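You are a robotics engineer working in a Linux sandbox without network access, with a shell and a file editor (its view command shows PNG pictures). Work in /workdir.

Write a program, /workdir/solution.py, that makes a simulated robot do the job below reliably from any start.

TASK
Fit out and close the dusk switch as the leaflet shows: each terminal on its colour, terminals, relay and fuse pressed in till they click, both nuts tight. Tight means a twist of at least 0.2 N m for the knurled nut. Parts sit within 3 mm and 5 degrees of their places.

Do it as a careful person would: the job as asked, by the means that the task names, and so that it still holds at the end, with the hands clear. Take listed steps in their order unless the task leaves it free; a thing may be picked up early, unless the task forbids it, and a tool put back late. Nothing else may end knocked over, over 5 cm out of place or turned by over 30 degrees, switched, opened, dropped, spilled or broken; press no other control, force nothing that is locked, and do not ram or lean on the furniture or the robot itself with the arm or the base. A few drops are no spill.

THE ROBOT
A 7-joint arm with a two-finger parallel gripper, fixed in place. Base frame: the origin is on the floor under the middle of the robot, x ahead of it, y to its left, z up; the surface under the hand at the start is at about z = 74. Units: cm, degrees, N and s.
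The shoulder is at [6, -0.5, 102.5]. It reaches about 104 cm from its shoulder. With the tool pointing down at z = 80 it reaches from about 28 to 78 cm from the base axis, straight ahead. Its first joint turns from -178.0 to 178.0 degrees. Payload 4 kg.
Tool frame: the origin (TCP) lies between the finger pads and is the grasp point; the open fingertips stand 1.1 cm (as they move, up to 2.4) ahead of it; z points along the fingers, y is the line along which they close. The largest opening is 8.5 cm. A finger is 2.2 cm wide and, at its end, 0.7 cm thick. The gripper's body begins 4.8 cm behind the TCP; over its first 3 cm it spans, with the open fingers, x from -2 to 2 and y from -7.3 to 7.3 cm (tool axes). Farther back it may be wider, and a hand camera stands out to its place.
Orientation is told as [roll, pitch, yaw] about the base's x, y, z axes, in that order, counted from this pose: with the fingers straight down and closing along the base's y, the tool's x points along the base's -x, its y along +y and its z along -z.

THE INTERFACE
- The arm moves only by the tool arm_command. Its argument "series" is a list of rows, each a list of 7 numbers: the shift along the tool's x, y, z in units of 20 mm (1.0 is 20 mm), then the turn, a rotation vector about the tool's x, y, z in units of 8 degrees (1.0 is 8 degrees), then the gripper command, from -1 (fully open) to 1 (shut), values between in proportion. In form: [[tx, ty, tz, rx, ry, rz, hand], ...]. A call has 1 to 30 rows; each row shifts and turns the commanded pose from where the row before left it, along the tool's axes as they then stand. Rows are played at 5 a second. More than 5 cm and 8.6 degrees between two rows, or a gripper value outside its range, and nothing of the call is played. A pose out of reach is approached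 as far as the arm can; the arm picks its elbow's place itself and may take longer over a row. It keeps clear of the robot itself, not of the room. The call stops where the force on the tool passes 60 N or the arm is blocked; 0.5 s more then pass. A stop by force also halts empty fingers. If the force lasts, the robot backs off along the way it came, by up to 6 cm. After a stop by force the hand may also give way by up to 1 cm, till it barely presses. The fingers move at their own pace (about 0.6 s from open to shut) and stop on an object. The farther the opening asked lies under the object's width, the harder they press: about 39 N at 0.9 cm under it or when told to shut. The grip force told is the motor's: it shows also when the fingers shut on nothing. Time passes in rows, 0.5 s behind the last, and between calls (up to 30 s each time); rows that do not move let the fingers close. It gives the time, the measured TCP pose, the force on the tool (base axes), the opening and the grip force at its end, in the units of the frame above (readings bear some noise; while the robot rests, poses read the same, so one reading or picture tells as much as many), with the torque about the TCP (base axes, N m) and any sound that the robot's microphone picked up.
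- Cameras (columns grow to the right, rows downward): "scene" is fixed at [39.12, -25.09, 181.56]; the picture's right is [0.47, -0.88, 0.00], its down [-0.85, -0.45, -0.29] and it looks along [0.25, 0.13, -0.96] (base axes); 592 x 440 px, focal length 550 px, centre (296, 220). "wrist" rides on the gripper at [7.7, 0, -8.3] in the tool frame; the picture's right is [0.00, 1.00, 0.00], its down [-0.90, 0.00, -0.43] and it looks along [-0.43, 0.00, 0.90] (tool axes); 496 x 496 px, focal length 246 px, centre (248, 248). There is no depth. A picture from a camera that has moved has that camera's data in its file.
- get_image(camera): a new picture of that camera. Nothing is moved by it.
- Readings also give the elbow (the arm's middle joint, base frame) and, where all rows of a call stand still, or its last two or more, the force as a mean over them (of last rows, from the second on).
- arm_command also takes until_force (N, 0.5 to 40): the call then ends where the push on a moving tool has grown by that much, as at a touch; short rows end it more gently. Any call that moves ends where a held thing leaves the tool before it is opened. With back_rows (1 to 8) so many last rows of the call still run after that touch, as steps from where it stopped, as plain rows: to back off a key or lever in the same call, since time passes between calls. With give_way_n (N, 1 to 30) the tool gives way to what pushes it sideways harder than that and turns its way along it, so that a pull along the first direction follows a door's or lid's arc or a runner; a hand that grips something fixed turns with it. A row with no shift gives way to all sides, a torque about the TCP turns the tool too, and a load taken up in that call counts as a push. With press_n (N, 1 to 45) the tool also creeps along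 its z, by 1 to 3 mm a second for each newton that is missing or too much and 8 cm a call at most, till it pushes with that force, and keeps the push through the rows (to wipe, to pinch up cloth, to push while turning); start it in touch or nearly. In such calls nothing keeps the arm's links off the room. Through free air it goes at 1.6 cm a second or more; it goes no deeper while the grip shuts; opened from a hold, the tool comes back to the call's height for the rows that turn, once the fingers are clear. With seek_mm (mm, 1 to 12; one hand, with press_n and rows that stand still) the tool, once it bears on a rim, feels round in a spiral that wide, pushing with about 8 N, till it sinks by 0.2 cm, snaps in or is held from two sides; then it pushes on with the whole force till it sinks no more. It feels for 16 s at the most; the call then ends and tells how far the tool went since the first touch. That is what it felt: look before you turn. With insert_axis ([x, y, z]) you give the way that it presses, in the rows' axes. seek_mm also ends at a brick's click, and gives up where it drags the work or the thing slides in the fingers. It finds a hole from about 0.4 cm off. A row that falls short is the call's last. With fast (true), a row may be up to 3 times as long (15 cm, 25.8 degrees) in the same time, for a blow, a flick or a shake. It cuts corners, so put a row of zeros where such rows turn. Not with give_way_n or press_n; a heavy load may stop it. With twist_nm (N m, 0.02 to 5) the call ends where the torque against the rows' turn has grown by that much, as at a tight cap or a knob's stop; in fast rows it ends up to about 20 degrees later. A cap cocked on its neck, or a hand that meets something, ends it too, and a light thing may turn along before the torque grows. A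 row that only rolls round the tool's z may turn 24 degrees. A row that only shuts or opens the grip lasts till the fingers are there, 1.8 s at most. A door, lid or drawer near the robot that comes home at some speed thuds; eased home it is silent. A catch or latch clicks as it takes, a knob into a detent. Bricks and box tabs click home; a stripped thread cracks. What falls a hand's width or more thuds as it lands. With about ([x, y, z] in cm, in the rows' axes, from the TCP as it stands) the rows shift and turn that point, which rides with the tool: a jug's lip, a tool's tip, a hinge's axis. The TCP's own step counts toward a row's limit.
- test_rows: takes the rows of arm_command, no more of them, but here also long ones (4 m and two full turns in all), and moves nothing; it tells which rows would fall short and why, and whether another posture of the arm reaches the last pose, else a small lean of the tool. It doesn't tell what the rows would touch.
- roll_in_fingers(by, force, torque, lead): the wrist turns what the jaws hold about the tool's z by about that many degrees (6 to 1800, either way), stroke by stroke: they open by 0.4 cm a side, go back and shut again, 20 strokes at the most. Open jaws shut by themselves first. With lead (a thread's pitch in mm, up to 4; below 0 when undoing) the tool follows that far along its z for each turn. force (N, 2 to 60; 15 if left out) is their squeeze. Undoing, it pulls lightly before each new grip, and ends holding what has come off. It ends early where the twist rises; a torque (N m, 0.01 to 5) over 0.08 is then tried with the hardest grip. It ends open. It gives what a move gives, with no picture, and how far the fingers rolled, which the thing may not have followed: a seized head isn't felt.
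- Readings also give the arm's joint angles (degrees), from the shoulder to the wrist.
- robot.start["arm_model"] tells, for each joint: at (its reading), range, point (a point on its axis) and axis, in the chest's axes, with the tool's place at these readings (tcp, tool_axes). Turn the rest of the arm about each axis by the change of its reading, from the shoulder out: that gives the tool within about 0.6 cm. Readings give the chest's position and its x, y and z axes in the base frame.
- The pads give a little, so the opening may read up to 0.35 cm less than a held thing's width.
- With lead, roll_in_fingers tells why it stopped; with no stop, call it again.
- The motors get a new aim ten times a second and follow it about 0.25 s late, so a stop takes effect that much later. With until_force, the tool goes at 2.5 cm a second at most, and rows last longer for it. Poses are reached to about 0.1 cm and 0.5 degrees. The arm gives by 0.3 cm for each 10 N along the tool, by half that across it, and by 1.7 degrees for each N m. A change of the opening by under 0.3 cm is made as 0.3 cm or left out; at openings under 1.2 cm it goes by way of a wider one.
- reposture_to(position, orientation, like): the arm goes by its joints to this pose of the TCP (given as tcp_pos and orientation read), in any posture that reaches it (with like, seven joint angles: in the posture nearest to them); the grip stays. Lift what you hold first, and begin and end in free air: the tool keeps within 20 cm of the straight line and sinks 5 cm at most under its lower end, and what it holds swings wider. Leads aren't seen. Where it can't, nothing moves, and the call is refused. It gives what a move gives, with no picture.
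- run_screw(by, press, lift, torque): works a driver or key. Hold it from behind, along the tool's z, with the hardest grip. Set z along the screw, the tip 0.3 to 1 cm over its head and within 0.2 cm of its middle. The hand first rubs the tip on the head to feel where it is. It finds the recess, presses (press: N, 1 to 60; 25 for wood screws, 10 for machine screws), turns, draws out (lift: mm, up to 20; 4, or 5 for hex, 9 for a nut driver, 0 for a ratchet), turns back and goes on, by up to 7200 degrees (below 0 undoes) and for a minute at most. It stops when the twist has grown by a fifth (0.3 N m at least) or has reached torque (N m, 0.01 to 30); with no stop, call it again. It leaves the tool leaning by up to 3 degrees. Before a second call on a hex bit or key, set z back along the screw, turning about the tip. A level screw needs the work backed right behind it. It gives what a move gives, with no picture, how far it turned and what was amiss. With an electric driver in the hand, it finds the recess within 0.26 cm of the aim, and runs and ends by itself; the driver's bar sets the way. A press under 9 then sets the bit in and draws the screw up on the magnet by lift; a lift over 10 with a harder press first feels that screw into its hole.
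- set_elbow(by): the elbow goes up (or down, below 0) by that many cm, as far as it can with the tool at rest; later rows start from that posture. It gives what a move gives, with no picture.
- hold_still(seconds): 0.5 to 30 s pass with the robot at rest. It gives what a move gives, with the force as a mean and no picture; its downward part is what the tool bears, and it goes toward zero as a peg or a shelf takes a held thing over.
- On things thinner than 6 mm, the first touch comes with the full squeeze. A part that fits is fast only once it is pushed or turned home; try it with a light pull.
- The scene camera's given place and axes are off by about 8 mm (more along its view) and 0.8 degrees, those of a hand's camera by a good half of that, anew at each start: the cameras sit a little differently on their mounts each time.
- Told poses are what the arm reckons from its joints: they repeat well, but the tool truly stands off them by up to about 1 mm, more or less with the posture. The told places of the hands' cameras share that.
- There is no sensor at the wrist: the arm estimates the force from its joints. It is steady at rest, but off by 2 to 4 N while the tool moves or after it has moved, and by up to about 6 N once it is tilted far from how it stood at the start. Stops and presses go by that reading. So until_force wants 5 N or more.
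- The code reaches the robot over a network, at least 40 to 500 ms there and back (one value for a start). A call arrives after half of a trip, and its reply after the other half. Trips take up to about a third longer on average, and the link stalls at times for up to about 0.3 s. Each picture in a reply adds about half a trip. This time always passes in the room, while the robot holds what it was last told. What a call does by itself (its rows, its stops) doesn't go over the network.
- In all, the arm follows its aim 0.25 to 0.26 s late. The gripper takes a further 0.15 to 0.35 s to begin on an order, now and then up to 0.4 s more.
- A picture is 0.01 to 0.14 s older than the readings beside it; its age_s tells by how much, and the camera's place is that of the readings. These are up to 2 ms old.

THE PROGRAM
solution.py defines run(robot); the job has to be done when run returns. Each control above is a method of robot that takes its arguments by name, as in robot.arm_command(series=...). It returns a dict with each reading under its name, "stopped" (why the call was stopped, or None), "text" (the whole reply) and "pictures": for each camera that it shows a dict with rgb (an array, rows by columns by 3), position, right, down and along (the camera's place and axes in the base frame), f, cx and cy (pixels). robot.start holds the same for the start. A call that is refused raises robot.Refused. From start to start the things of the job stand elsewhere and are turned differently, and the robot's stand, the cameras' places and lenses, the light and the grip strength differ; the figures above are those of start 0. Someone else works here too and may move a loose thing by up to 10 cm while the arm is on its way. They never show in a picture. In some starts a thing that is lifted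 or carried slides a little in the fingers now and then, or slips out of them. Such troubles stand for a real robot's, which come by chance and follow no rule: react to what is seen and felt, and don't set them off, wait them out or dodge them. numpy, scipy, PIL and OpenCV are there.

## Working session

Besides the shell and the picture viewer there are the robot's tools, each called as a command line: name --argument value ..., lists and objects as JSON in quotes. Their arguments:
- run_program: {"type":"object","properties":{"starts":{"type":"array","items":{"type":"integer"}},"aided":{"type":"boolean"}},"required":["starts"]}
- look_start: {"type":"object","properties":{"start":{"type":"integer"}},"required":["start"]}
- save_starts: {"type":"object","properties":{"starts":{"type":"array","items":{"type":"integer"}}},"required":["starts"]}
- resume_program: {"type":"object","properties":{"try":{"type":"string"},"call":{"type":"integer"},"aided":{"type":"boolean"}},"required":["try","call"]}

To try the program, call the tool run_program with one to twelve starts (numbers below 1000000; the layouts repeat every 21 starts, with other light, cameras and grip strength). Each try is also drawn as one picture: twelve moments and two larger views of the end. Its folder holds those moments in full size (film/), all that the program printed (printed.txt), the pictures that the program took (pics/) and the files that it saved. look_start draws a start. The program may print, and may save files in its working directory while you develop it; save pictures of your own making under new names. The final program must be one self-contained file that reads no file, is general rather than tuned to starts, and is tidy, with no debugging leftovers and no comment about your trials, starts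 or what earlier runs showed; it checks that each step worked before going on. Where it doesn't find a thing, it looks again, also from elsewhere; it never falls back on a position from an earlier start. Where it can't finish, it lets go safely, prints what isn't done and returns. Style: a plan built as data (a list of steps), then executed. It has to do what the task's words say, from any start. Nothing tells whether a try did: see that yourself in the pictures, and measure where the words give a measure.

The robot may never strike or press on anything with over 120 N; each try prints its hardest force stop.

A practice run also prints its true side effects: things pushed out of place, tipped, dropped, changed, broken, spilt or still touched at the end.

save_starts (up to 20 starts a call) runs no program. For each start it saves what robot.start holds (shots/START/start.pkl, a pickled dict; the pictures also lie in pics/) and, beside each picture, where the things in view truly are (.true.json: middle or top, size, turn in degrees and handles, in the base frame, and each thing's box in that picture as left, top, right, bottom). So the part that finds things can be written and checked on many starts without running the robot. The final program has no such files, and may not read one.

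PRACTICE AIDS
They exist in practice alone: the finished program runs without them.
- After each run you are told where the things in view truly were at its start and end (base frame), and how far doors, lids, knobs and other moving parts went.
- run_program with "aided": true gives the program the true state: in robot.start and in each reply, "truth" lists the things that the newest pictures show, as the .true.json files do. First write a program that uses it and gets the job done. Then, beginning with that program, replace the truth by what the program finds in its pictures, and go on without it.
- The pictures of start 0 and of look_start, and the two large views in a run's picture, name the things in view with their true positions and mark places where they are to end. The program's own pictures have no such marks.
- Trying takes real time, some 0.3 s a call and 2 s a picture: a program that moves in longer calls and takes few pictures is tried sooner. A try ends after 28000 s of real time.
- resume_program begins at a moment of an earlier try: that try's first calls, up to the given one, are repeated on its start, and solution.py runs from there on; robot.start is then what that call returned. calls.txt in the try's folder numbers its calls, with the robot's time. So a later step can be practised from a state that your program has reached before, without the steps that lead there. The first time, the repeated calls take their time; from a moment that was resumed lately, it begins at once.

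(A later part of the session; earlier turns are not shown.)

```bash
cd /workdir; cat src/h_job.py src/i_run.py
```

```text
# ----------------------------------------------------------------------------- handling the parts
# What may have become of a held part: the handicap of each guess, how far the part has slid down between the pads,
# its freedom in the tool's axes (or about the way down, if it has slid) and how far its edges are looked for.
HELD_FITS = ((0, 0, (0.08, 0.03, 0.02, 0.01, 0.04, 0.02), (2, 1.5, 1.5)),
             (0.09, 0.35, (0.015, 0.03, 0.15, 0.01, 0.03, 0.02), (5, 4, 3, 2, 1.5)),
             (0.12, 0.7, (0.015, 0.03, 0.15, 0.01, 0.03, 0.02), (5, 4, 3, 2, 1.5)),
             (0.14, 0, (0.3, 0.03, 0.02, 0.01, 0.08, 0.02), (5, 4, 3, 2, 1.5)),
             (0.3, 0, (0.5, 0.03, 0.5, 0.01, 0.3, 0.02), (12, 9, 7, 5, 4, 3, 2, 1.5)))


class Hand:
    """Picks parts up, carries them under the camera's eye and puts them down."""

    def __init__(self, arm, planner):
        self.arm, self.world, self.planner = arm, arm.world, planner

    def grasp(self, part, move):
        """Takes the part by the planned grasp, after a last look from right over it."""
        arm, thing = self.arm, self.world.things[part.name]
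        tool = thing.pose @ move.grasp
        self.planner.failed_grips.append(tool)
        arm.travel(shift(3 * Z) @ hover_over(tool), tool)
        arm.grip(move.opening)
        arm.settle(hover_over(tool), 0.2)
        view, others = arm.picture(), self.world.others(part.name)
        if skin_support(part.kind, thing.pose, [view], part.colour, others) < -0.3:
            raise Trouble(f"the {part.name} isn't where it was")
        freedom = LEVEL if is_level(thing.pose) else FREE
        thing.pose = fit_edges(part.kind.shape, thing.pose, [*thing.views[-3:], view], freedom, (2, 1.5), others)
        tool = thing.pose @ move.grasp
        if not arm.line(shift(0.4 * way_up(tool)) @ tool, until_force=14):
            raise Trouble(f'the hand met something on its way to the {part.name}')
        arm.settle(tool)
        arm.grip(0 if move.pinch else move.width - 1)
        self.check_hold(part, move)
        held = inv(arm.tool) @ thing.pose
        if not move.pinch:
            held[1, 3] = inv(move.grasp)[1, 3]
        arm.load = Thing(part.name, part.kind.shape, held)
        del self.world.things[part.name]

    def lift(self, part, move):
        arm, tool = self.arm, self.arm.tool
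        if part.kind is FUSE_KIND and lean(tool @ arm.load.pose) < 60 and self.world.ground(tool[:3, 3]) > TABLE:
            self.work_loose(part, move)
        arm.line(shift(6 * way_up(tool)) @ tool, 1.2)
        self.check_hold(part, move)
        self.planner.failed_grips.clear()
        if not move.pinch:
            self.sight(part, None)

    def work_loose(self, part, move):
        """Lifts the fuse a little and rocks it for as long as the board, whose walls its blades can pinch, hangs on it."""
        arm, board = self.arm, self.world.things['electrics board']
        gripped, foot = arm.tool, arm.tool @ arm.load.pose @ shift(0, 0, part.kind.shape.low[2] + 0.5)
        lifted = shift(1.6 * Z)
        arm.line(lifted @ gripped, 0.4)
        for _ in range(5):
            support, T = best_fit(board.shape, [board.pose], [arm.picture()], blockers=self.world.others(board.name))
            if support > 0.45:
                board.pose = T
                return
            for angle in (12, -12, 12, -12, 0):
                arm.line(lifted @ foot @ turn(X, angle) @ inv(foot) @ gripped)
        arm.line(gripped, 0.4, until_force=8)
        self.let_go(part, move)
        raise Trouble(f'the {part.name} is stuck to the board')

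    def check_hold(self, part, move):
        least = self.arm.asked + 0.4 if move.pinch else move.width - 0.45
        if not least < self.arm.opening < move.width + 0.25:
            raise Trouble(f"the {part.name} isn't held as it should be")

    def sight(self, part, host):
        """Measures how the part sits in the hand and, in the same picture, where its host stands."""
        arm, shape = self.arm, part.kind.shape
        view, tool = arm.picture(), arm.tool
        up = way_up(tool)
        upright = np.c_[np.cross(tool[:3, 1], up), tool[:3, 1], up]
        fits = [fit_edges(shape, shift(-slide * up) @ tool @ arm.load.pose, [view], freedom, reaches,
                          axes=upright if slide else tool[:3, :3]) for _, slide, freedom, reaches in HELD_FITS]
        traced = np.array([edges_traced(shape, T, view) for T in fits])
        T = fits[np.argmax(traced / max(traced.max(), 1) - [guess[0] for guess in HELD_FITS])]
        arm.load.pose = inv(tool) @ T
        if host:
            host = self.world.things[host]
            blockers = [Thing(part.name, shape, T), *self.world.others(host.name)]
            host.pose = fit_edges(host.shape, host.pose, [view], (0.3, 0.3, 0.03, 0, 0, 0.02), (4, 3, 2, 1.5), blockers)

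    def carry(self, move, height):
        tool = move.goal @ inv(self.arm.load.pose)
        self.arm.travel(shift((height + 4) * Z) @ tool, tool)

    def align(self, part, move, host, height):
        """Brings the part to that height over its goal, which goes with its host; gives the tool's pose at the goal."""
        arm = self.arm
        local = inv(self.world.things[host].pose) @ move.goal if host else move.goal
        for rise in (1, 0, 0, 0):
            self.check_hold(part, move)
            arm.settle(shift((height + rise) * Z) @ move.goal @ inv(arm.load.pose), 0.1 if rise else 0.03, 1.2)
            self.sight(part, host)
            move.goal = self.world.things[host].pose @ local if host else local
            off = gap(arm.tool @ arm.load.pose, shift((height + rise) * Z) @ move.goal)
            if np.less(off, (0.06, 1) if host else (0.3, 3)).all() and not (rise and host):
                break
        tool = move.goal @ inv(arm.load.pose)
        arm.settle(shift(height * Z) @ tool, 0.03, 1.2)
        return tool

    def height_over(self, goal):
        """How far the held part is above its goal."""
        return (self.arm.tool @ self.arm.load.pose - goal)[2, 3]

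    def insert(self, part, move, host):
        """Carries the part to its goal on the host and lets it enter there, feeling for the opening if need be."""
        arm, entry = self.arm, part.kind.entry
        self.carry(move, entry + 0.4)
        for _ in range(3):
            arm.heard = ''
            arm.line(self.align(part, move, host, entry + 0.4), 0.15, until_force=8)
            if self.height_over(move.goal) > entry - 0.35:
                arm.rest(2, press_n=12, seek_mm=3, insert_axis=(-Z @ arm.tool[:3, :3]).tolist())
            self.check_hold(part, move)
            if arm.clicked or self.height_over(move.goal) < entry - 0.35:
                return
            arm.rise(1.5)
        raise Trouble(f"the {part.name} doesn't enter its place")

    def let_go(self, part, move):
        arm = self.arm
        self.world.put(part.name, part.kind.shape, arm.tool @ arm.load.pose)
        arm.grip(move.release)
        arm.load = None
        arm.line(hover_over(arm.tool), 1.0)

    def set_down(self, part, move):
        """Puts the part down on the table, or the fuse into the board's slot."""
        arm = self.arm
        if move.pinch:
            self.carry(move, 0)
            tool = move.goal @ inv(arm.load.pose)
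            arm.settle(shift(1.5 * Z) @ tool, 0.2)
            arm.line(shift(-0.1 * Z) @ tool, 0.15, until_force=7)
        elif part.kind is FUSE_KIND and lean(move.goal) < 1:
            self.insert(part, move, 'electrics board')
        else:
            self.carry(move, 0.8)
            arm.line(shift(-0.1 * Z) @ self.align(part, move, None, 0.8), 0.15, until_force=7)
        self.let_go(part, move)

    def press(self, part, seat, forces, is_home):
        """Presses on the top of a part that stands in its seat, with the shut fingers."""
        arm = self.arm
        top = seat @ shift(0, 0, part.kind.shape.high[2] + 0.4)
        tools = [top @ turn(Z, yaw) @ DOWN @ shift(0, 0, -fingertip(0)) for yaw in range(0, 360, 90)]
        tool = min(tools, key=lambda T: arm.kinematics.effort(T) - 10 * arm.clearance(T, 0, [part.name], 0.6))
        arm.travel(shift(6 * Z) @ tool, tool)
        arm.grip(0)
        arm.settle(shift(Z) @ tool)
        arm.line(shift(-0.8 * Z) @ tool, 0.2, until_force=8)
        arm.push(forces, is_home)
        arm.rise(6)
        arm.grip(4)

    def recover(self):
        """After a trouble: frees the hand, putting down what it still holds, and rises clear of everything."""
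        arm = self.arm
        if arm.load and arm.opening < arm.asked + 0.4:
            arm.load = None
        if not arm.load and arm.clearance(arm.tool) < 0.5:
            arm.grip(max(arm.opening, arm.asked) + 0.6)
        arm.rise(max(0, TABLE + 14 - arm.tool[2, 3]))
        if arm.load:
            part = PARTS[arm.load.name]
            self.set_down(part, self.planner.aside(part, arm.tool @ arm.load.pose, inv(arm.load.pose), arm.opening))
        arm.grip(4)
# ----------------------------------------------------------------------------- the plan and its execution
ATTEMPTS = 8
MOST_BUMPS = 3
THREAD_PITCH = 1.0
TIGHT = 0.35


@dataclass
class Step:
    """Brings a part to its seat, a pose in the case's frame, and makes it fast there by a method of Job."""
    part: Part
    seat: np.ndarray
    fasten: object


class Job:
    """Carries out the steps, each of which checks its own result."""

    def __init__(self, robot):
        self.world = World()
        self.arm = Arm(robot, self.world)
        self.scout = Scout(self.arm)
        self.planner = Planner(self.arm)
        self.hand = Hand(self.arm, self.planner)

    def place_of(self, step):
        return self.world.things['case'].pose @ step.seat

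    def has_entered(self, step):
        """Whether the part, as last seen, sticks in its seat, be it only part of the way."""
        T = self.world.things[step.part.name].pose
        height = np.clip((T - self.place_of(step))[2, 3], 0, step.part.kind.entry - 0.2)
        return step.part.kind.same(T, shift(height * Z) @ self.place_of(step), 0.35, 14)

    def bring(self, step):
        """Regrasps the part till it can be brought to its seat, and lets it enter there; gives that last move."""
        part = step.part
        for _ in range(8):
            if part.name not in self.world.things or not self.scout.inspect(part):
                raise Trouble(f"the {part.name} isn't where it was")
            seats = [self.place_of(step) @ twin for twin in part.kind.twins]
            if self.has_entered(step):
                move = self.planner.regrip(part, seats)
                self.hand.grasp(part, move)
                return move
            move = self.planner.next_move(part, seats)
            self.hand.grasp(part, move)
            self.hand.lift(part, move)
            if move.final:
                self.hand.insert(part, move, 'case')
                return move
            self.hand.set_down(part, move)
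        raise Trouble(f"the {part.name} can't be turned upright")

    def click_in(self, step, move):
        arm = self.arm
        arm.push((14, 20, 25, 30, 30), lambda: arm.clicked)
        self.hand.let_go(step.part, move)
        if not arm.clicked:
            self.hand.press(step.part, move.goal, (16, 24, 32, 39, 45, 45, 45), lambda: arm.clicked)
        if not arm.clicked:
            raise Trouble(f"the {step.part.name} didn't click")

    def slide_in(self, step, move):
        self.arm.push((10, 16, 24), lambda: self.hand.height_over(move.goal) < 0.12)
        self.hand.let_go(step.part, move)
        self.check_seat(step)

    def screw_on(self, step, move):
        """Runs the nut down till the torque is reached twice in a row."""
        arm, stops = self.arm, 0
        for _ in range(8):
            if stops < 2:
                arm.call('roll_in_fingers', by=1800, force=15, torque=TIGHT, lead=THREAD_PITCH)
                stops = stops + 1 if 'rose to the torque' in str(arm.reading['stopped']) else 0
        self.hand.let_go(step.part, move)
        self.check_seat(step)
        if stops < 2:
            raise Trouble(f"the {step.part.name} didn't get tight")

    def check_seat(self, step):
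        part = step.part
        if not self.scout.inspect(part) or not part.kind.same(self.world.things[part.name].pose, self.place_of(step), 0.25, 4):
            raise Trouble(f"the {part.name} isn't in its place")

    def do(self, step):
        step.fasten(self, step, self.bring(step))
        self.scout.mark_fitted(step.part, step.seat)
        self.arm.heard = ''

    def persist(self, action):
        """Tries an action till it works, with a new look round after each trouble; tells whether it worked."""
        for attempt in range(ATTEMPTS):
            try:
                if attempt:
                    self.hand.recover()
                    self.scout.survey()
                action()
                return True
            except Trouble as trouble:
                print(f'Trouble: {trouble}')
                if self.arm.bumps > MOST_BUMPS:
                    break
        return False

    def withdraw(self):
        for action in (self.hand.recover, self.arm.go_home):
            with contextlib.suppress(Trouble):
                action()


def make_plan(bays):
    """The leaflet's steps; the middle terminal goes first, as the fingers wouldn't fit between the other two."""
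    terminals = sorted(bays.items(), key=lambda bay: abs(bay[1] - BAYS_X[1]))
    return [
        *(Step(PARTS[f'{colour} terminal'], shift(x, 0, 3.1), Job.click_in) for colour, x in terminals),
        Step(PARTS['relay'], shift(*RELAY_XY, 4.18), Job.click_in),
        Step(PARTS['fuse'], shift(*FUSE_XY, 3.88), Job.click_in),
        Step(PARTS['first grommet'], shift(NOTCH_X, 0, 2.95), Job.slide_in),
        Step(PARTS['second grommet'], shift(-NOTCH_X, 0, 2.95), Job.slide_in),
        Step(PARTS['lid'], shift(0, 0, WALL_TOP), Job.slide_in),
        Step(PARTS['first nut'], shift(0, STUD_Y, 7.75), Job.screw_on),
        Step(PARTS['second nut'], shift(0, -STUD_Y, 7.75), Job.screw_on),
    ]


def run(robot):
    job = Job(robot)
    job.arm.go_home()
    if job.persist(job.scout.survey):
        for step in make_plan(job.scout.bays):
            if not job.persist(functools.partial(job.do, step)):
                break
    job.withdraw()
    undone = [name for name in PARTS if name not in job.scout.fitted]
    print('Not fitted: ' + ', '.join(undone) if undone else 'The dusk switch is fitted out and closed.')
```

```bash
cd /workdir; cat src/c_vision.py src/e_find.py
```

```text
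# ----------------------------------------------------------------------------- pictures and edge fitting
FLAT = (3, 3, 0, 0, 0, 0.5)
LEVEL = (1, 1, 0.3, 0, 0, 0.5)
FREE = (1, 1, 1, 0.5, 0.5, 0.5)

# Conditions on log(red / green), log(green / blue) and log(brightness) that all have to be positive.
TINTS = {
    'red': lambda a, b, v: [(a - 0.6 * b - 0.25) / 0.1],
    'yellow': lambda a, b, v: [np.maximum((b - 0.54) / 0.1, np.minimum((v - 0.62) / 0.1, 0.3)), (b - 1.2 * a + 0.1) / 0.1],
    'green': lambda a, b, v: [(-a - 0.04) / 0.06, (b + 0.02) / 0.06],
    'blue': lambda a, b, v: [(-b - 0.1) / 0.05, (-a - 0.04) / 0.06],
    'black': lambda a, b, v: [(0.16 - a - b - 0.05 * np.minimum(v + 1, 0)) / 0.07, (0.1 - v) / 0.3,
                              (a + 0.17) / 0.06, (b + 0.17) / 0.06],
    'pale': lambda a, b, v: [(0.18 - a - b) / 0.08, (v + 0.3) / 0.3, (a + b + 0.25) / 0.08],
    'board': lambda a, b, v: [(b - 0.23) / 0.04, (v + 0.4) / 0.3],
}


@dataclass
class Thing:
    name: str
    shape: Shape
    pose: np.ndarray
    views: tuple = ()


class Camera:
    """What is learnt about the hand camera: its true seat against the told one, and its colour cast."""

    def __init__(self):
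        self.seat = np.eye(4)
        self.grey = np.full(3, 128.0)

    def balance(self, view, table_points):
        """Takes the colour of a neutral grey from the wood of the table."""
        pixels = view.pixels(table_points)
        self.grey = np.median(sample(view.rgb, pixels[view.shows(pixels)][None])[0], axis=0) * (0.87, 1, 1.2)


class View:
    """One picture of the hand camera."""

    def __init__(self, picture, camera, tool, opening):
        axes = np.array([picture['right'], picture['down'], picture['along']], float).T
        self.told = pose(Rotation.from_matrix(axes).as_matrix(), picture['position'])
        self.camera, self.tool = camera, tool
        self.f, self.centre = picture['f'], np.array([picture['cx'], picture['cy']]) - 0.5
        self.rgb = cv2.GaussianBlur(picture['rgb'].astype(np.float32), (0, 0), 0.6)
        self.tints = {}
        self.free = np.zeros(self.rgb.shape[:2], np.uint8)
        self.free[3:int(self.centre[1] + 0.34 * self.f), 3:-3] = 1
        between = int(min(opening / 2, 1.5) * self.f / 13)
        self.free[3:int(self.centre[1] + 0.62 * self.f), int(self.centre[0]) - between:int(self.centre[0]) + between + 2] = 1
        for solid in finger_solids(opening):
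            grown = solid + [0, 0, 0, 0.1, 0.1, 0.1, 0]
            corners = self.pixels(apply(tool, outline(grown).reshape(-1, 3)))
            cv2.fillConvexPoly(self.free, cv2.convexHull(np.round(corners).astype(np.int32)), 0)

    @property
    def pose(self):
        return self.told @ self.camera.seat

    @property
    def eye(self):
        return self.pose[:3, 3]

    def pixels(self, points):
        P = apply(inv(self.pose), points)
        return P[..., :2] / np.maximum(P[..., 2:], 0.1) * self.f + self.centre

    def shows(self, pixels):
        u, v = np.moveaxis(np.clip(np.round(pixels), 0, np.array(self.free.shape[::-1]) - 1).astype(int), -1, 0)
        return self.free[v, u] > 0

    def tint(self, colour):
        """How surely each pixel has that colour, from -1 to 1; 0 where the hand hides it."""
        key = (colour, *self.camera.grey)
        if key not in self.tints:
            r, g, b = np.moveaxis(np.log(self.rgb / self.camera.grey + 0.04), 2, 0)
            sure = np.clip(np.min(TINTS[colour](r - g, g - b, g), axis=0), -1, 1)
            self.tints[key] = (sure * self.free).astype(np.float32)
        return self.tints[key]

    def find_edges(self, pixels, normals, reach):
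        """Offset along each normal to the most likely colour edge, and that edge's contrast."""
        steps = np.arange(-reach - 1, reach + 1.01, 0.5)
        lines = pixels[:, None] + steps[None, :, None] * normals[:, None]
        across = normals[:, None, ::-1] * [-1, 1]
        profile = sum(sample(self.rgb, lines + k * across, cv2.INTER_CUBIC) for k in (-1, 0, 1)) / 3
        slope = np.linalg.norm(profile[:, 2:] - profile[:, :-2], axis=2)
        before, here, after = slope[:, :-2], slope[:, 1:-1], slope[:, 2:]
        merit = here * (here >= after) * (here > before) * np.exp(-1.5 * (steps[2:-2] / reach) ** 2)
        at = np.arange(len(merit)), merit.argmax(1)
        fine = 0.25 * (before[at] - after[at]) / np.minimum(before[at] - 2 * here[at] + after[at], -1e-6)
        return steps[2:-2][at[1]] + np.clip(fine, -0.5, 0.5), here[at] * (merit[at] > 0)


def sample(image, pixels, method=cv2.INTER_LINEAR):
    """Image values at pixels given as an array of rows by columns by 2."""
    return cv2.remap(image, pixels.astype(np.float32), None, method, borderMode=cv2.BORDER_REPLICATE)


def in_sight(view, points, blockers):
    seen = view.shows(view.pixels(points))
    for thing in blockers:
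        back = inv(thing.pose)
        seen[seen] = ~thing.shape.hides(apply(back, view.eye), apply(back, points[seen]))
    return seen


def match_edges(shape, T, view, reach, blockers):
    """The shape's edge points in sight, their normals in the picture, offsets to picture edges and contrasts."""
    points, tangents = shape.seen_from(apply(inv(T), view.eye))
    points, tangents = apply(T, points), tangents @ T[:3, :3].T
    pixels = view.pixels(points)
    along = view.pixels(points + 0.1 * tangents) - pixels
    length = np.linalg.norm(along, axis=1)
    keep = in_sight(view, points, blockers) & (length > 0.25 * length.max(initial=0))
    if not keep.any():
        return np.zeros((0, 3)), np.zeros((0, 2)), np.zeros(0), np.zeros(0)
    normals = along[keep, ::-1] * [-1, 1] / length[keep, None]
    return points[keep], normals, *view.find_edges(pixels[keep], normals, reach)


def edge_support(shape, T, views, blockers=()):
    """The share of the shape's edges in sight that the pictures bear out (0 to 1)."""
    matches = [match_edges(shape, T, view, 2, blockers) for view in views]
    offsets, contrasts = (np.concatenate([m[k] for m in matches]) for k in (2, 3))
    return float((np.exp(-offsets ** 2) * np.clip((contrasts - 2) / 6, 0, 1)).sum() / max(len(offsets), 30))


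def edges_traced(shape, T, view):
    """How much of the picture's edges the shape accounts for, each counted once (in pixels of a broad line)."""
    points, normals, offsets, contrasts = match_edges(shape, T, view, 2, ())
    traced = np.zeros(view.free.shape, np.float32)
    u, v = np.round(view.pixels(points) + offsets[:, None] * normals).astype(int).T
    np.maximum.at(traced, (v, u), np.exp(-offsets ** 2) * np.clip((contrasts - 2) / 6, 0, 1))
    return float(cv2.dilate(traced, np.ones((5, 5))).sum())


def fit_edges(shape, T, views, freedom, reaches=(4, 3, 2, 2, 1.5), blockers=(), axes=np.eye(3), calibrate=False):
    """Moves the pose till the shape's edges lie on those of the pictures.

    freedom is the expected error of the pose along and about the given axes (cm, radians); with calibrate the
    camera's seat is fitted as well.
    """
    basis = np.kron(np.eye(2), axes) * freedom
    seat_basis = np.diag([1, 1, 1, 0.02, 0.02, 0.02]) * calibrate
    total = np.zeros(12)
    for reach in reaches:
        rows, offsets, weights = [], [], []
        for view in views:
            points, normals, offset, contrast = match_edges(shape, T, view, reach, blockers)
            local = apply(inv(view.pose), points)
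            pull = np.c_[normals, -(normals * local[:, :2]).sum(1) / local[:, 2]] * view.f / local[:, 2:]
            outer = pull @ view.pose[:3, :3].T
            rows.append(np.c_[np.c_[outer, np.cross(points - T[:3, 3], outer)] @ basis,
                              -np.c_[pull, np.cross(local, pull)] @ seat_basis])
            offsets.append(offset)
            weights.append(np.clip((contrast - 3) / 25, 0, 1))
        J, offsets, weights = map(np.concatenate, (rows, offsets, weights))
        step = np.zeros(12)
        for scale in (reach, reach / 2, reach / 4, reach / 4):
            w = weights / (1 + ((offsets - J @ step) / scale) ** 2) / reach
            step = np.linalg.solve((J.T * w) @ J + np.eye(12), (J.T * w) @ offsets - total)
        total += step
        T = nudge(T, basis @ step[:6])
        if calibrate:
            views[0].camera.seat = views[0].camera.seat @ nudge(np.eye(4), seat_basis @ step[6:])
    return T
# ----------------------------------------------------------------------------- finding things in pictures
GRID = 0.4
GRID_POINTS = np.stack(np.meshgrid(np.arange(24, 104, GRID), np.arange(-90, 56, GRID), [0.0], indexing='ij'), -1)[:, :, 0]
FACES = (np.eye(4), turn(X, 90), turn(Y, 90))
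CUBE_TURNS = [pose(R) for R in Rotation.create_group('O').as_matrix()]


def top_view(views, colour, height, blockers=()):
    """A map of one colour on a level plane, as the mean over the pictures; NaN where none shows the place."""
    points = GRID_POINTS + height * Z
    total, count = np.zeros((2, *points.shape[:2]))
    for view in views:
        pixels = view.pixels(points)
        steep = view.eye[2] - height > 0.5 * np.linalg.norm(points - view.eye, axis=2)
        seen = view.shows(pixels) & steep
        for thing in blockers:
            seen &= sample(shadow(view, thing.shape.corners, thing.pose), pixels, cv2.INTER_NEAREST) == 0
        total += sample(view.tint(colour), pixels) * seen
        count += seen
    return np.where(count > 0, total / np.maximum(count, 1), np.nan)


def shadow(view, corners, T):
    """The mask of a convex thing in a picture."""
    mask = np.zeros_like(view.free)
    points = apply(T, corners)
    points = points[apply(inv(view.pose), points)[:, 2] > 1]
    if len(points):
        cv2.fillConvexPoly(mask, cv2.convexHull(np.round(8 * view.pixels(points)).astype(np.int32)), 1, shift=3)
    return mask


def peaks(field, apart, least):
    """Grid indices of the highest local maxima of a map."""
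    found = np.argwhere((field == ndimage.maximum_filter(field, int(2 * apart / GRID) | 1)) & (field > least))
    kept = []
    for index in sorted(map(tuple, found), key=lambda index: -field[index]):
        if all(np.hypot(*np.subtract(index, other)) * GRID > apart for other in kept):
            kept.append(index)
    return kept


def find_rectangles(field, size, count=3):
    """Places and yaws at which a rectangle of that size stands out most from a map."""
    field = np.nan_to_num(field, nan=-0.3).astype(np.float32)
    reach = int((np.hypot(*size) / 2 + 2.5) / GRID)
    u, v = np.mgrid[-reach:reach + 1, -reach:reach + 1] * GRID
    yaws, scores = np.arange(0, 180, 4), []
    for c, s in zip(np.cos(np.radians(yaws)), np.sin(np.radians(yaws))):
        outside = np.maximum(np.abs(c * u + s * v) - size[0] / 2, np.abs(c * v - s * u) - size[1] / 2)
        inner, ring = outside < 0, (outside > 0) & (outside < 2)
        kernel = (inner / inner.sum() - ring / ring.sum()).astype(np.float32)
        scores.append(cv2.filter2D(field, -1, kernel, borderType=cv2.BORDER_REPLICATE))
    best, which = np.max(scores, axis=0), np.argmax(scores, axis=0)
    return [(*GRID_POINTS[index][:2], yaws[which[index]]) for index in peaks(best, 3, 0.5)[:count]]


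def best_fit(shape, guesses, views, freedom=FLAT, blockers=()):
    """The best borne out of the poses fitted from several guesses, and its support."""
    fits = [fit_edges(shape, T, views, freedom, (9, 7, 5, 4, 3, 2, 2, 1.5), blockers) for T in guesses]
    return max(((edge_support(shape, T, views, blockers), T) for T in fits), key=itemgetter(0), default=(0, None))


def find_leaflet(views):
    """How well the leaflet is borne out and its pose, by its pale sheet, which faces the robot and leans back."""
    across, up = (g.ravel() for g in np.meshgrid(np.linspace(-23.5, 23.5, 29), np.linspace(-3.6, 21, 12)))
    inside = (np.abs(across) < 21) & (up > 0)
    weights = np.where(inside, 1 / inside.sum(), -1 / (~inside).sum())
    places = np.array(list(itertools.product(np.arange(60, 102, 1.5), np.arange(-60, 30, 1.5), [TABLE + 0.1])))
    guesses = []
    for yaw in range(-110, -69, 5):
        stance = turn(Z, yaw) @ turn(X, -30)
        spots = places[:, None] + apply(stance, np.outer(across, X) + np.outer(up, Z))
        scores = sum(sample(view.tint('pale'), view.pixels(spots)) @ weights for view in views) / len(views)
        guesses.append((scores.max(), shift(places[scores.argmax()]) @ stance))
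    return best_fit(LEAFLET, [T for _, T in sorted(guesses, key=itemgetter(0))[-3:]], views, (3, 3, 1, 0.03, 0.03, 0.5))


def find_blobs(views, colour, world):
    """Spots on the table where a small thing of that colour may lie, the likeliest first."""
    heights, fields = TABLE + np.array([0.9, 1.7, 2.5]), []
    blockers = [thing for thing in world.others() if thing.name in ('case', 'lid', 'leaflet')]
    for height in heights:
        seen = top_view(views, colour, height, blockers)
        here = ndimage.gaussian_filter(np.nan_to_num(seen, nan=-1), 0.45 / GRID)
        around = ndimage.gaussian_filter(np.nan_to_num(seen, nan=0), 3 / GRID)
        fields.append((here - 2 * np.maximum(around + 0.6, 0)) - 9 * ~world.at_work(GRID_POINTS))
    return [GRID_POINTS[index] + heights[np.argmax(fields, axis=0)[index]] * Z
            for index in peaks(np.max(fields, axis=0), 1.6, -0.7)]


def coverage(kind, rotations, places, views, colour):
    """For many poses: the body's area in the pictures that has the colour, less the area that hasn't."""
    points, normals = kind.skin
    points = np.einsum('nij,mj->nmi', rotations, points) + places[:, None]
    total = 0
    for view in views:
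        facing = np.maximum(unit(view.eye - places[0]) @ rotations @ normals.T, 0)
        total = total + (sample(view.tint(colour), view.pixels(points)) * facing).sum(1)
    return total / len(views)


def rough_pose(kind, spot, views, colour, face, leaning, seed):
    """A random search for the pose in which the body covers most of its colour, lying on a face or leaning."""
    rng, count = np.random.default_rng(seed), 600
    give = np.array([leaning, leaning, 1])
    rotations = (Rotation.from_rotvec(rng.normal(size=(count, 3)) * give * (0.4, 0.4, 0)).as_matrix()
                 @ spin(Z, rng.uniform(0, 2 * np.pi, count)) @ face[:3, :3])
    places = spot + rng.normal(size=(count, 3)) * (0.4, 0.4, 0.6)
    for spread in (0.3, 0.22, 0.16, 0.11, 0.08):
        best = np.argsort(-coverage(kind, rotations, places, views, colour))[:25]
        parents = np.r_[best, rng.choice(best, 225)]
        noise = rng.normal(size=(250, 6)) * spread * (np.arange(250) >= 25)[:, None]
        rotations = Rotation.from_rotvec(noise[:, 3:] * give).as_matrix() @ rotations[parents]
        places = places[parents] + noise[:, :3]
    best = coverage(kind, rotations, places, views, colour).argmax()
    return pose(rotations[best], places[best])


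def colour_support(kind, T, views, colour):
    """How well the body's outline parts the colour from its surroundings (-1 to 1)."""
    corners, scores = outline(kind.body)[:, 0], []
    for view in views:
        inside = shadow(view, corners, T) & view.free
        ring = shadow(view, corners * (1 + 0.4 / kind.body[3:6]), T) & view.free & ~inside
        if inside.sum() > 20 and ring.sum() > 20:
            scores.append((view.tint(colour)[inside > 0].mean() - view.tint(colour)[ring > 0].mean()) / 2)
    return np.mean(scores) if scores else -1


def skin_support(kind, T, views, colour, blockers):
    """How much of the colour the pictures show on that part of the body which nothing hides (-1 to 1)."""
    points, normals = apply(T, kind.skin[0]), kind.skin[1] @ T[:3, :3].T
    tints = [sample(view.tint(colour), view.pixels(points)[None])[0] for view in views]
    areas = [np.maximum(normals @ unit(view.eye - T[:3, 3]), 0) * in_sight(view, points, blockers) for view in views]
    return np.vdot(tints, areas) / max(np.sum(areas), 1)


def laid_level(kind, T, world):
    """The pose nearest to T in which the part rests squarely on the table or a board."""
    T = turn_onto(T, Z)
    return shift(0, 0, world.ground(T[:3, 3]) - apply(T, kind.shape.corners)[:, 2].min()) @ T


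def refit(kind, colour, guess, views, world, ignore=(), freedom=FREE):
    """How well the pictures bear out a part near a guessed pose (about 1 when right), and its fitted pose."""
    blockers = [thing for thing in world.others(*ignore) if thing.name not in ('leaflet', 'closing board')
                and np.linalg.norm(thing.pose[:3, 3] - guess[:3, 3]) < thing.shape.radius + 10]
    T = fit_edges(kind.shape, guess, views, freedom, (5, 4, 3, 2, 1.5), blockers)
    floating = abs(world.clearance(kind.shape, T, ignore))
    if world.over_case(T[:3, 3]):
        coloured = min(0.35, 0.25 + 0.5 * skin_support(kind, T, views, colour, blockers))
    else:
        coloured = 0.6 * colour_support(kind, T, views, colour)
    return 0.8 * edge_support(kind.shape, T, views, blockers) + coloured - 0.3 * np.clip(floating - 0.2, 0, 1), T


def prefer_level(kind, colour, found, views, world, ignore=()):
    """A found merit and pose, or those of the level pose next to it if the pictures bear that out as well."""
    merit, T = found
    if gap(T, turn_onto(T, Z))[1] < 14:
        level = max((refit(kind, colour, guess, views, world, ignore, LEVEL) for guess in
                     (turn_onto(T, Z), laid_level(kind, T, world))), key=itemgetter(0))
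        if level[0] > merit - 0.04:
            return level
    return found


def locate(kind, colour, spot, views, world, ignore=()):
    """Like refit for a part in any pose near a spot; also tells the lead over the best other way round."""
    fits, rng = [], np.random.default_rng(0)

    def fit(guess, level):
        fits.append(refit(kind, colour, laid_level(kind, guess, world) if level else guess, views, world, ignore))
        return fits[-1]

    for seed, level in enumerate((True, False) * 2):
        _, rough = max((fit(rough_pose(kind, spot, views, colour, face, not level, seed), level) for face in FACES),
                       key=itemgetter(0))
        guesses = []
        for T in (rough @ cube for cube in CUBE_TURNS):
            if not any(kind.same(T, other, 1, 20) for other in guesses):
                guesses.append(T)
        cover = coverage(kind, np.array(guesses)[:, :3, :3], np.array(guesses)[:, :3, 3], views, colour)
        for T in itertools.compress(guesses, cover >= cover.max() - 0.5 * abs(cover.max())):
            fit(T, level)
        for _ in range(8):
            merit, T = max(fits, key=itemgetter(0))
            if 0.45 < merit < 0.9:
                fit(nudge(T, rng.normal(size=6) * (0.25, 0.25, 0.15, 0.1, 0.1, 0.2)), level)
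        merit, T = max(fits, key=itemgetter(0))
        if merit > (0.95 if seed else 1.05) or merit < 0.25:
            break
    lead = merit - max([m for m, other in fits if not kind.same(T, other, 1, 30)], default=0)
    return *prefer_level(kind, colour, (merit, T), views, world, ignore), lead
```

```bash
cd /workdir; cat src/f_scout.py src/g_plan.py
```

```text
# ----------------------------------------------------------------------------- looking around
LEVEL_ROLLS = (-20, 0, 20, 160, 180, 200)
CLOSE_SIDES = ((180, 30), (65, 30), (295, 30), (0, 30), (125, 45), (235, 45), (180, 5))
BOARDS = {'electrics board': ELECTRICS_BOARD, 'closing board': CLOSING_BOARD}


class Scout:
    """Finds the things of the job with the hand camera and keeps the world up to date."""

    def __init__(self, arm):
        self.arm, self.world = arm, arm.world
        self.fitted = {}
        self.bays = {}

    def pictures(self, *looks):
        return [view for view in (self.arm.look(*look) for look in looks) if view]

    def missing(self):
        return [part for part in PARTS.values() if part.name not in self.world.things]

    def mark_fitted(self, part, seat):
        self.fitted[part.name] = seat
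        self.world.put(part.name, part.kind.shape, self.world.things['case'].pose @ seat)

    def still_there(self, name, views):
        """Whether a large thing stands where it was; it is struck from the world if not."""
        thing = self.world.things.get(name)
        if thing:
            support, T = best_fit(thing.shape, [thing.pose], views, blockers=self.world.others(name))
            if support > 0.35 and np.less(gap(T, thing.pose), (0.8, 3)).all():
                return True
            del self.world.things[name]
        return False

    def find_case(self):
        """Finds the leaflet and the case from afar, then measures the case from close by."""
        for y in (-12, 10, -34):
            views = self.pictures(((66, y, TABLE), 180, 28, 46, LEVEL_ROLLS), ((78, y, TABLE), 180, 42, 46, LEVEL_ROLLS))
            if not self.bays and views:
                self.arm.camera.balance(views[0], GRID_POINTS[20:130:3, ::3].reshape(-1, 3) + TABLE * Z)
            support, T = find_leaflet(views)
            if support > 0.4:
                self.world.put('leaflet', LEAFLET, T)
            pale = top_view(views[:1], 'pale', TABLE + 1.5, self.world.others(*PARTS, *BOARDS))
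            guesses = [flat_pose(x, y, TABLE, yaw + quarter) for x, y, yaw in find_rectangles(pale, (17, 13.6))
                       for quarter in (0, 90, 180, 270)]
            support, T = best_fit(CASE, guesses, views[:1])
            if support > 0.35 and self.measure_case(T):
                return
        raise Trouble("the case wasn't found")

    def measure_case(self, T):
        """Fits the case and the camera's seat to pictures from four sides, and reads the bays' colours."""
        self.world.put('case', CASE, T)
        self.world.middle = T[:3, 3]
        views = self.pictures(*((T[:3, 3] + 2 * Z, bearing, slant, 22, (roll - 20, roll, roll + 20))
                                for bearing, slant, roll in ((180, 30, 300), (90, 22, 40), (0, 10, 130), (270, 22, 220))))
        seat = self.arm.camera.seat
        T = fit_edges(CASE, T, views, (3, 3, 0.05, 0, 0, 0.5), (14, 12, 10, 8, 6, 4, 3, 2, 2, 1.5), calibrate=not self.bays)
        if len(views) < 3 or edge_support(CASE, T, views) < 0.45:
            self.arm.camera.seat = seat
            del self.world.things['case']
            return False
        self.world.put('case', CASE, T)
        for name, seat in self.fitted.items():
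            self.mark_fitted(PARTS[name], seat)
        if not self.bays:
            self.arm.camera.balance(views[2], apply(T, np.r_[circle(0, 0, 11, 0), circle(0, 0, 12, 0)][:, 0]))
            self.bays = max((dict(zip(order, BAYS_X)) for order in itertools.permutations(('yellow', 'black', 'red'))),
                            key=lambda bays: sum(self.mark_support(colour, x, views) for colour, x in bays.items()))
        return True

    def mark_support(self, colour, x, views):
        """How much of a colour the floor shows on both sides of a bay."""
        case = self.world.things['case']
        points = apply(case.pose, [(x + dx, y, FLOOR + 0.05) for dx in (-0.3, 0, 0.3) for y in (-2.5, -2.2, 2.2, 2.5)])
        return sum(sample(view.tint(colour), view.pixels(points)[None])[0] @ in_sight(view, points, [case]) for view in views)

    def find_lid(self, views):
        pale = top_view(views, 'pale', TABLE + 3.4, self.world.others(*PARTS, *BOARDS))
        for x, y, yaw in find_rectangles(pale, (14, 9)):
            support, T = best_fit(LID, [flat_pose(x, y, TABLE + z, yaw) for z in (0, BOARD_TOP)], views, (3, 3, 0.5, 0.02, 0.02, 0.5))
            if support > 0.4:
                self.world.put('lid', LID, T)
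                if self.inspect(PARTS['lid']):
                    return

    def find_boards(self, views):
        places = find_rectangles(top_view(views, 'board', TABLE + BOARD_TOP, self.world.others(*PARTS, *BOARDS)), (22, 28), 4)
        for name, shape in BOARDS.items():
            if name not in self.world.things:
                taken = [self.world.things[other].pose[:2, 3] for other in BOARDS if other in self.world.things]
                guesses = [flat_pose(x, y, TABLE, yaw + half) for x, y, yaw in places for half in (0, 180)
                           if all(np.linalg.norm(other - (x, y)) > 20 for other in taken)]
                support, T = best_fit(shape, guesses, views, blockers=self.world.others())
                if support > 0.45:
                    self.world.put(name, shape, T)

    def close_ups(self, spot, distance=17):
        """Pictures of a spot from one side after another."""
        for bearing, slant in CLOSE_SIDES:
            view = self.arm.look(spot, heading(spot) + bearing, slant, distance)
            if view and in_sight(view, spot[None] + 1.2 * unit(view.eye - spot), self.world.others(*PARTS))[0]:
                yield view

    def inspect(self, part):
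        """Measures a part anew from close by; it is struck from the world if it isn't near its last place."""
        guess, kind, views = self.world.things[part.name].pose, part.kind, []
        middle = apply(guess, kind.body[:3])
        for view in self.close_ups(middle, 14 + 2 * kind.body[3:6].max()):
            views.append(view)
            if len(views) >= 2:
                found = refit(kind, part.colour, guess, views, self.world, [part.name])
                merit, T = prefer_level(kind, part.colour, found, views, self.world, [part.name])
                if merit > (0.72 if self.world.over_case(middle) else 0.85) and kind.same(T, guess, 1, 15):
                    self.world.put(part.name, kind.shape, T, views)
                    return True
            if len(views) >= 3:
                break
        del self.world.things[part.name]
        return part.name != 'lid' and self.identify(part.colour, middle, views) and part.name in self.world.things

    def identify(self, colour, spot, views=()):
        """Looks which missing part of that colour lies at a spot, and puts it into the world."""
        wanted = {part.kind: part for part in reversed(self.missing()) if part.colour == colour}
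        views, more = list(views), self.close_ups(spot)
        merit = 0
        while view := next(more, None):
            views.append(view)
            if len(views) >= 3:
                (merit, T, lead), kind = max(((locate(kind, colour, spot, views, self.world), kind) for kind in wanted),
                                             key=lambda found: found[0][0])
                if merit < 0.6 or (merit > 0.85 and lead > 0.06) or len(views) >= 6:
                    break
        if merit < 0.78 or any(np.linalg.norm(thing.pose[:3, 3] - T[:3, 3]) < 1 for thing in self.world.others()):
            return False
        self.world.put(wanted[kind].name, kind.shape, T, views)
        return True

    def seems_gone(self, part, views):
        """Whether the pictures that show a small part's place show nothing of its colour there."""
        points = apply(self.world.things[part.name].pose, part.kind.skin[0] * 0.7)
        shown = [sample(view.tint(part.colour), view.pixels(points)[None]).mean() for view in views
                 if in_sight(view, points[::20], self.world.others(part.name)).all()]
        return bool(shown) and max(shown) < -0.4

    def search_rounds(self):
        """Looks at the table: on both sides of the case first, then from other sides and farther off."""
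        centre = self.world.things['case'].pose[:3, 3]
        yield [(centre + (2, y, 0), bearing, 14, 36, rolls) for y in (25, -25)
               for bearing, rolls in ((200, (80, 90, 100)), (160, (260, 270, 280)))]
        yield [(centre + (x, y, 0), bearing, 25, 30) for x, y, bearing in ((2, 25, 130), (-16, 0, 90), (2, -25, 230))]
        yield [(centre + (x, y, 0), 180 + 2 * y, 20, 30) for x in (-15, 12) for y in (40, 14, -14, -40)]

    def survey(self):
        """Makes sure that the world knows where everything is."""
        if 'case' not in self.world.things:
            self.find_case()
        for looks in self.search_rounds():
            views = self.pictures(*looks)
            if 'lid' not in self.fitted and not self.still_there('lid', views):
                self.find_lid(views)
            if not all([self.still_there(name, views) for name in BOARDS]):
                self.find_boards(views)
            for part in PARTS.values():
                if part.name in self.world.things.keys() - {'lid', *self.fitted} and self.seems_gone(part, views):
                    self.inspect(part)
            for colour in dict.fromkeys(part.colour for part in self.missing() if part.name != 'lid'):
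                for spot in find_blobs(views, colour, self.world)[:6]:
                    known = [apply(inv(thing.pose), spot) for thing in self.world.others() if thing.name in PARTS]
                    if any(part.colour == colour for part in self.missing()) and all(np.linalg.norm(p) > 1.6 for p in known):
                        self.identify(colour, spot)
            if not self.missing():
                return
# ----------------------------------------------------------------------------- choosing grasps
# Play on each side of the open fingers and room around the hand, the most generous first.
MARGINS = ((0.6, 0.4), (0.45, 0.25), (0.3, 0.12), (0.2, 0.08))
STEEPEST = 66
EASY = 2.5


@dataclass
class Move:
    """Takes a part by a grasp (the tool's pose in its frame) to a goal, with the openings before and after.

    A final move ends in the part's seat. A pinch holds the part anyhow, and only serves to fetch it.
    """
    grasp: np.ndarray
    width: float
    opening: float
    release: float
    goal: np.ndarray
    final: bool = False
    pinch: bool = False


def way_up(tool):
    """The steepest way up that stays between the fingers."""
    return unit(Z - tool[2, 1] * tool[:3, 1])


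def hover_over(tool):
    """The pose from which the hand comes to a grasp, with the part in the camera's sight."""
    return shift(3 * way_up(tool)) @ tool @ shift(0, 0, -2.5)


def pinches(kind, T):
    """Tool poses that close on a part from any side, with their widths; the squarest and deepest first."""
    middle, found = apply(T, kind.body[:3]), []
    points = apply(T, kind.shape.probes) - middle
    for yaw, roll, pitch in itertools.product(range(0, 360, 10), (0, -5, 5, -10, 10, -16, 16, -24, 24), (0, -20, 20, -40, 40)):
        aim = turn(Z, yaw) @ DOWN @ turn(X, roll) @ turn(Y, pitch)
        across, along = (points[np.abs(points @ aim[:3, 0]) < 1.3] @ aim[:3, 1:3]).T
        width, askew = np.ptp(across), np.arccos(min(1, np.abs(aim[:3, 1] @ T[:3, :3]).max()))
        first_touch = max(along[across < across.min() + 0.3].min(), along[across > across.max() - 0.3].min())
        for overlap in (1.2, 0.8, 0.55, 0.3):
            reach = shift(0, across.min() + width / 2, first_touch + overlap - fingertip(width))
            found.append((3 * askew - 0.6 * overlap + abs(pitch) / 100, shift(middle) @ aim @ reach, width))
    return [pinch[1:] for pinch in sorted(found, key=itemgetter(0))]


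class Planner:
    """Finds the next move that brings a part nearer to its seat: to it, onto its feet, or to a better place."""

    def __init__(self, arm):
        self.kinematics, self.world = arm.kinematics, arm.world
        self.failed_grips = []
        self.known_fits, self.spots = {}, []

    def next_move(self, part, seats):
        T = self.world.things[part.name].pose
        self.prepare(part, T)
        stands = self.stands(part)
        at_seat = next((margin for margin in MARGINS
                        if any(self.transfer(part, seat, [seat], margin, margin, final=True) for seat in seats[:2])), None)
        if not at_seat:
            raise Trouble(f"the hand has no room at the {part.name}'s place")
        for margin in MARGINS[:-1]:
            def seating(start):
                return self.transfer(part, start, seats, margin, at_seat, final=True)

            def standing(start):
                return self.transfer(part, start, stands, margin, margin, seating)

            moves = itertools.chain((way(T) for way in (seating, standing)),
                                    (self.transfer(part, T, beds, margin, margin, standing) for beds in self.beds(part, T)))
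            if move := next(filter(None, moves), None):
                return move
        return self.fetch(part, T)

    def regrip(self, part, seats):
        """A move that takes hold of a part which already sticks in its seat."""
        T = self.world.things[part.name].pose
        self.prepare(part, T)
        self.failed_grips.clear()
        seat = min(seats, key=lambda seat: gap(T, seat)[1])
        for margin in MARGINS:
            if move := self.transfer(part, T, [seat], margin, margin, final=True):
                return move
        raise Trouble(f"the hand has no room at the {part.name}'s place")

    def prepare(self, part, T):
        """Forgets what was worked out for an earlier state of the table, and chooses free spots near the part."""
        places = np.array([(x, self.world.middle[1] + y, TABLE) for x in range(33, 60, 3) for y in range(-39, 40, 3)])
        clear = np.min([thing.shape.distance(apply(inv(thing.pose), places + Z)) for thing in self.world.others(part.name)], 0)
        merit = (np.minimum(clear - part.kind.shape.high[:2].max(), 8) - 0.03 * np.linalg.norm(places - T[:3, 3], axis=1)
                 - 0.2 * np.abs(np.linalg.norm(places[:, :2], axis=1) - 48))
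        self.known_fits, self.spots = {}, []
        for spot in places[np.argsort(-merit)]:
            if len(self.spots) < 4 and all(np.linalg.norm(spot - other) > 9 for other in self.spots):
                self.spots.append(spot)

    def effort(self, tool):
        return self.kinematics.effort(shift(3 * Z) @ hover_over(tool), tool)

    def put_down(self, part, goals, grasp, width):
        """The goal at which the hand can most easily let go of a part held by that grasp, or None."""
        ranked = sorted((self.effort(goal @ grasp) + (lean(goal @ grasp @ DOWN) / 45) ** 2 + k / 100, k) for k, goal in enumerate(goals))
        return next((goals[k] for cost, k in ranked if cost < 2 * EASY and self.hand_fits(part, goals[k] @ grasp, width, MARGINS[2])), None)

    def fetch(self, part, T):
        """A move that pinches a part which can't be grasped squarely, and puts it down at a free spot as it lies."""
        goals = self.rests(part, pose(T[:3, :3]), range(0, 360, 30))
        for (tool, width), margin in ((pinch, margin) for margin in MARGINS[1::2] for pinch in pinches(part.kind, T)):
            if self.can_grip(part, tool, width, margin):
                goal = self.put_down(part, goals, inv(T) @ tool, width)
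                if goal is not None:
                    return Move(inv(T) @ tool, width, width + 2 * margin[0], width + 0.6, goal, pinch=True)
        raise Trouble(f'there is no way to grip the {part.name}')

    def aside(self, part, T, grasp, width):
        """A move that puts a held part down on the table, on whichever side suits the hand."""
        self.prepare(part, T)
        goals = [] if part.kind is FUSE_KIND else self.stands(part)
        goals += [*itertools.chain(*self.beds(part, T)), *self.rests(part, pose(T[:3, :3]), range(0, 360, 45))]
        goal = self.put_down(part, goals, grasp, width)
        if goal is None:
            raise Trouble(f'there is no place to put the {part.name} down')
        return Move(grasp, width, width + 0.6, width + 0.6, goal, pinch=True)

    def rests(self, part, stance, yaws):
        """Poses in which the part rests on the free spots, turned by yaws from the robot's line of sight."""
        height = -apply(stance, part.kind.shape.corners)[:, 2].min()
        poses = [shift(spot + height * Z) @ turn(Z, heading(spot) + yaw) @ stance for spot in self.spots for yaw in yaws]
        return [T for T in poses if self.world.clearance(part.kind.shape, shift(Z) @ T, [part.name]) > 0.9]

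    def stands(self, part):
        """Poses in which the part stands upright; the fuse does so only in the board's slot."""
        if part.kind is FUSE_KIND:
            board = self.world.things.get('electrics board')
            return [board.pose @ FUSE_POCKET @ twin for twin in part.kind.twins] if board else []
        return self.rests(part, np.eye(4), range(0, 360, 30))

    def beds(self, part, T):
        """For each side that the part can lie on, its present one first: poses with its top to the left or right."""
        for side in sorted(part.kind.sides, key=lambda side: -T[2, :3] @ side):
            top = unit(Z - side[2] * side)
            yield self.rests(part, pose(np.array([top, np.cross(side, top), side])), (100, -100, 125, -125, 75, -75))

    def candidates(self, part, start, goal, final):
        """Indices of the grasps that keep the hand over the table at both poses, the most promising first."""
        grasps = part.kind.grasps
        cost = -grasps.firmness
        for T, steepest in ((start, STEEPEST), (goal, 1 if final else STEEPEST)):
            rows = T[2] @ grasps.tools
            leans = np.degrees(np.arccos(np.clip(-rows[:, 2], -1, 1)))
            floor = max(apply(T, part.kind.shape.corners)[:, 2].min(), TABLE)
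            allowed = leans < steepest
            for width in np.unique(grasps.widths):
                these = allowed & (grasps.widths == width)
                allowed[these] = (rows[these, :3] @ hand_shape(round(width, 1)).corners.T).min(1) + rows[these, 3] > floor + 0.13
            cost = np.where(allowed, cost + 0.25 * (leans / 60) ** 2, np.inf)
        return np.argsort(cost)[:np.isfinite(cost).sum()]

    def hand_fits(self, part, tool, width, margin):
        """Whether the hand, shut on the part and open, has room at a pose and on its way there."""
        key = (tool.tobytes(), margin)
        if key not in self.known_fits:
            play, room = margin
            raised, hover = shift(room * way_up(tool)) @ tool, hover_over(tool)
            places = [(raised, room), (tool, 0.08)] + [(shift(k * (hover - raised)[:3, 3]) @ raised, room) for k in (0.3, 0.6, 1)]
            self.known_fits[key] = all(self.world.clearance(hand_shape(round(opening, 1)), T, [part.name], least) >= least
                                       for T, least in places for opening in (width + 2 * play, width))
        return self.known_fits[key]

    def can_grip(self, part, tool, width, margin):
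        return (not any(np.less(gap(tool, failed), (1, 12)).all() for failed in self.failed_grips)
                and self.effort(tool) < EASY and self.hand_fits(part, tool, width, margin))

    def transfer(self, part, start, goals, margin, goal_margin, onward=None, final=False):
        """The best move from a pose to one of some goals that all have the same side up, or None."""
        grasps = part.kind.grasps
        efforts, prospects = {}, {}

        def effort(k, tool):
            key = (k, *np.round(tool[:3, :3], 2).ravel())
            if key not in efforts:
                efforts[key] = self.effort(tool)
            return efforts[key]

        def has_prospects(k):
            if k not in prospects:
                prospects[k] = onward is None or onward(goals[k]) is not None
            return prospects[k]

        for index in self.candidates(part, start, goals[0], final)[:2500] if goals else ():
            grasp, width = grasps.tools[index], grasps.widths[index]
            if effort(None, start @ grasp) > EASY or not self.can_grip(part, start @ grasp, width, margin):
                continue
            ranked = sorted((effort(k, goal @ grasp) + gap(start, goal)[1] / 500 + k / 100, k) for k, goal in enumerate(goals))
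            for k in (k for cost, k in ranked if cost < EASY + 0.5 and prospects.get(k, True)):
                if self.hand_fits(part, goals[k] @ grasp, width, goal_margin) and has_prospects(k):
                    return Move(grasp, width, width + 2 * margin[0], width + 2 * goal_margin[0], goals[k], final)
        return None
```

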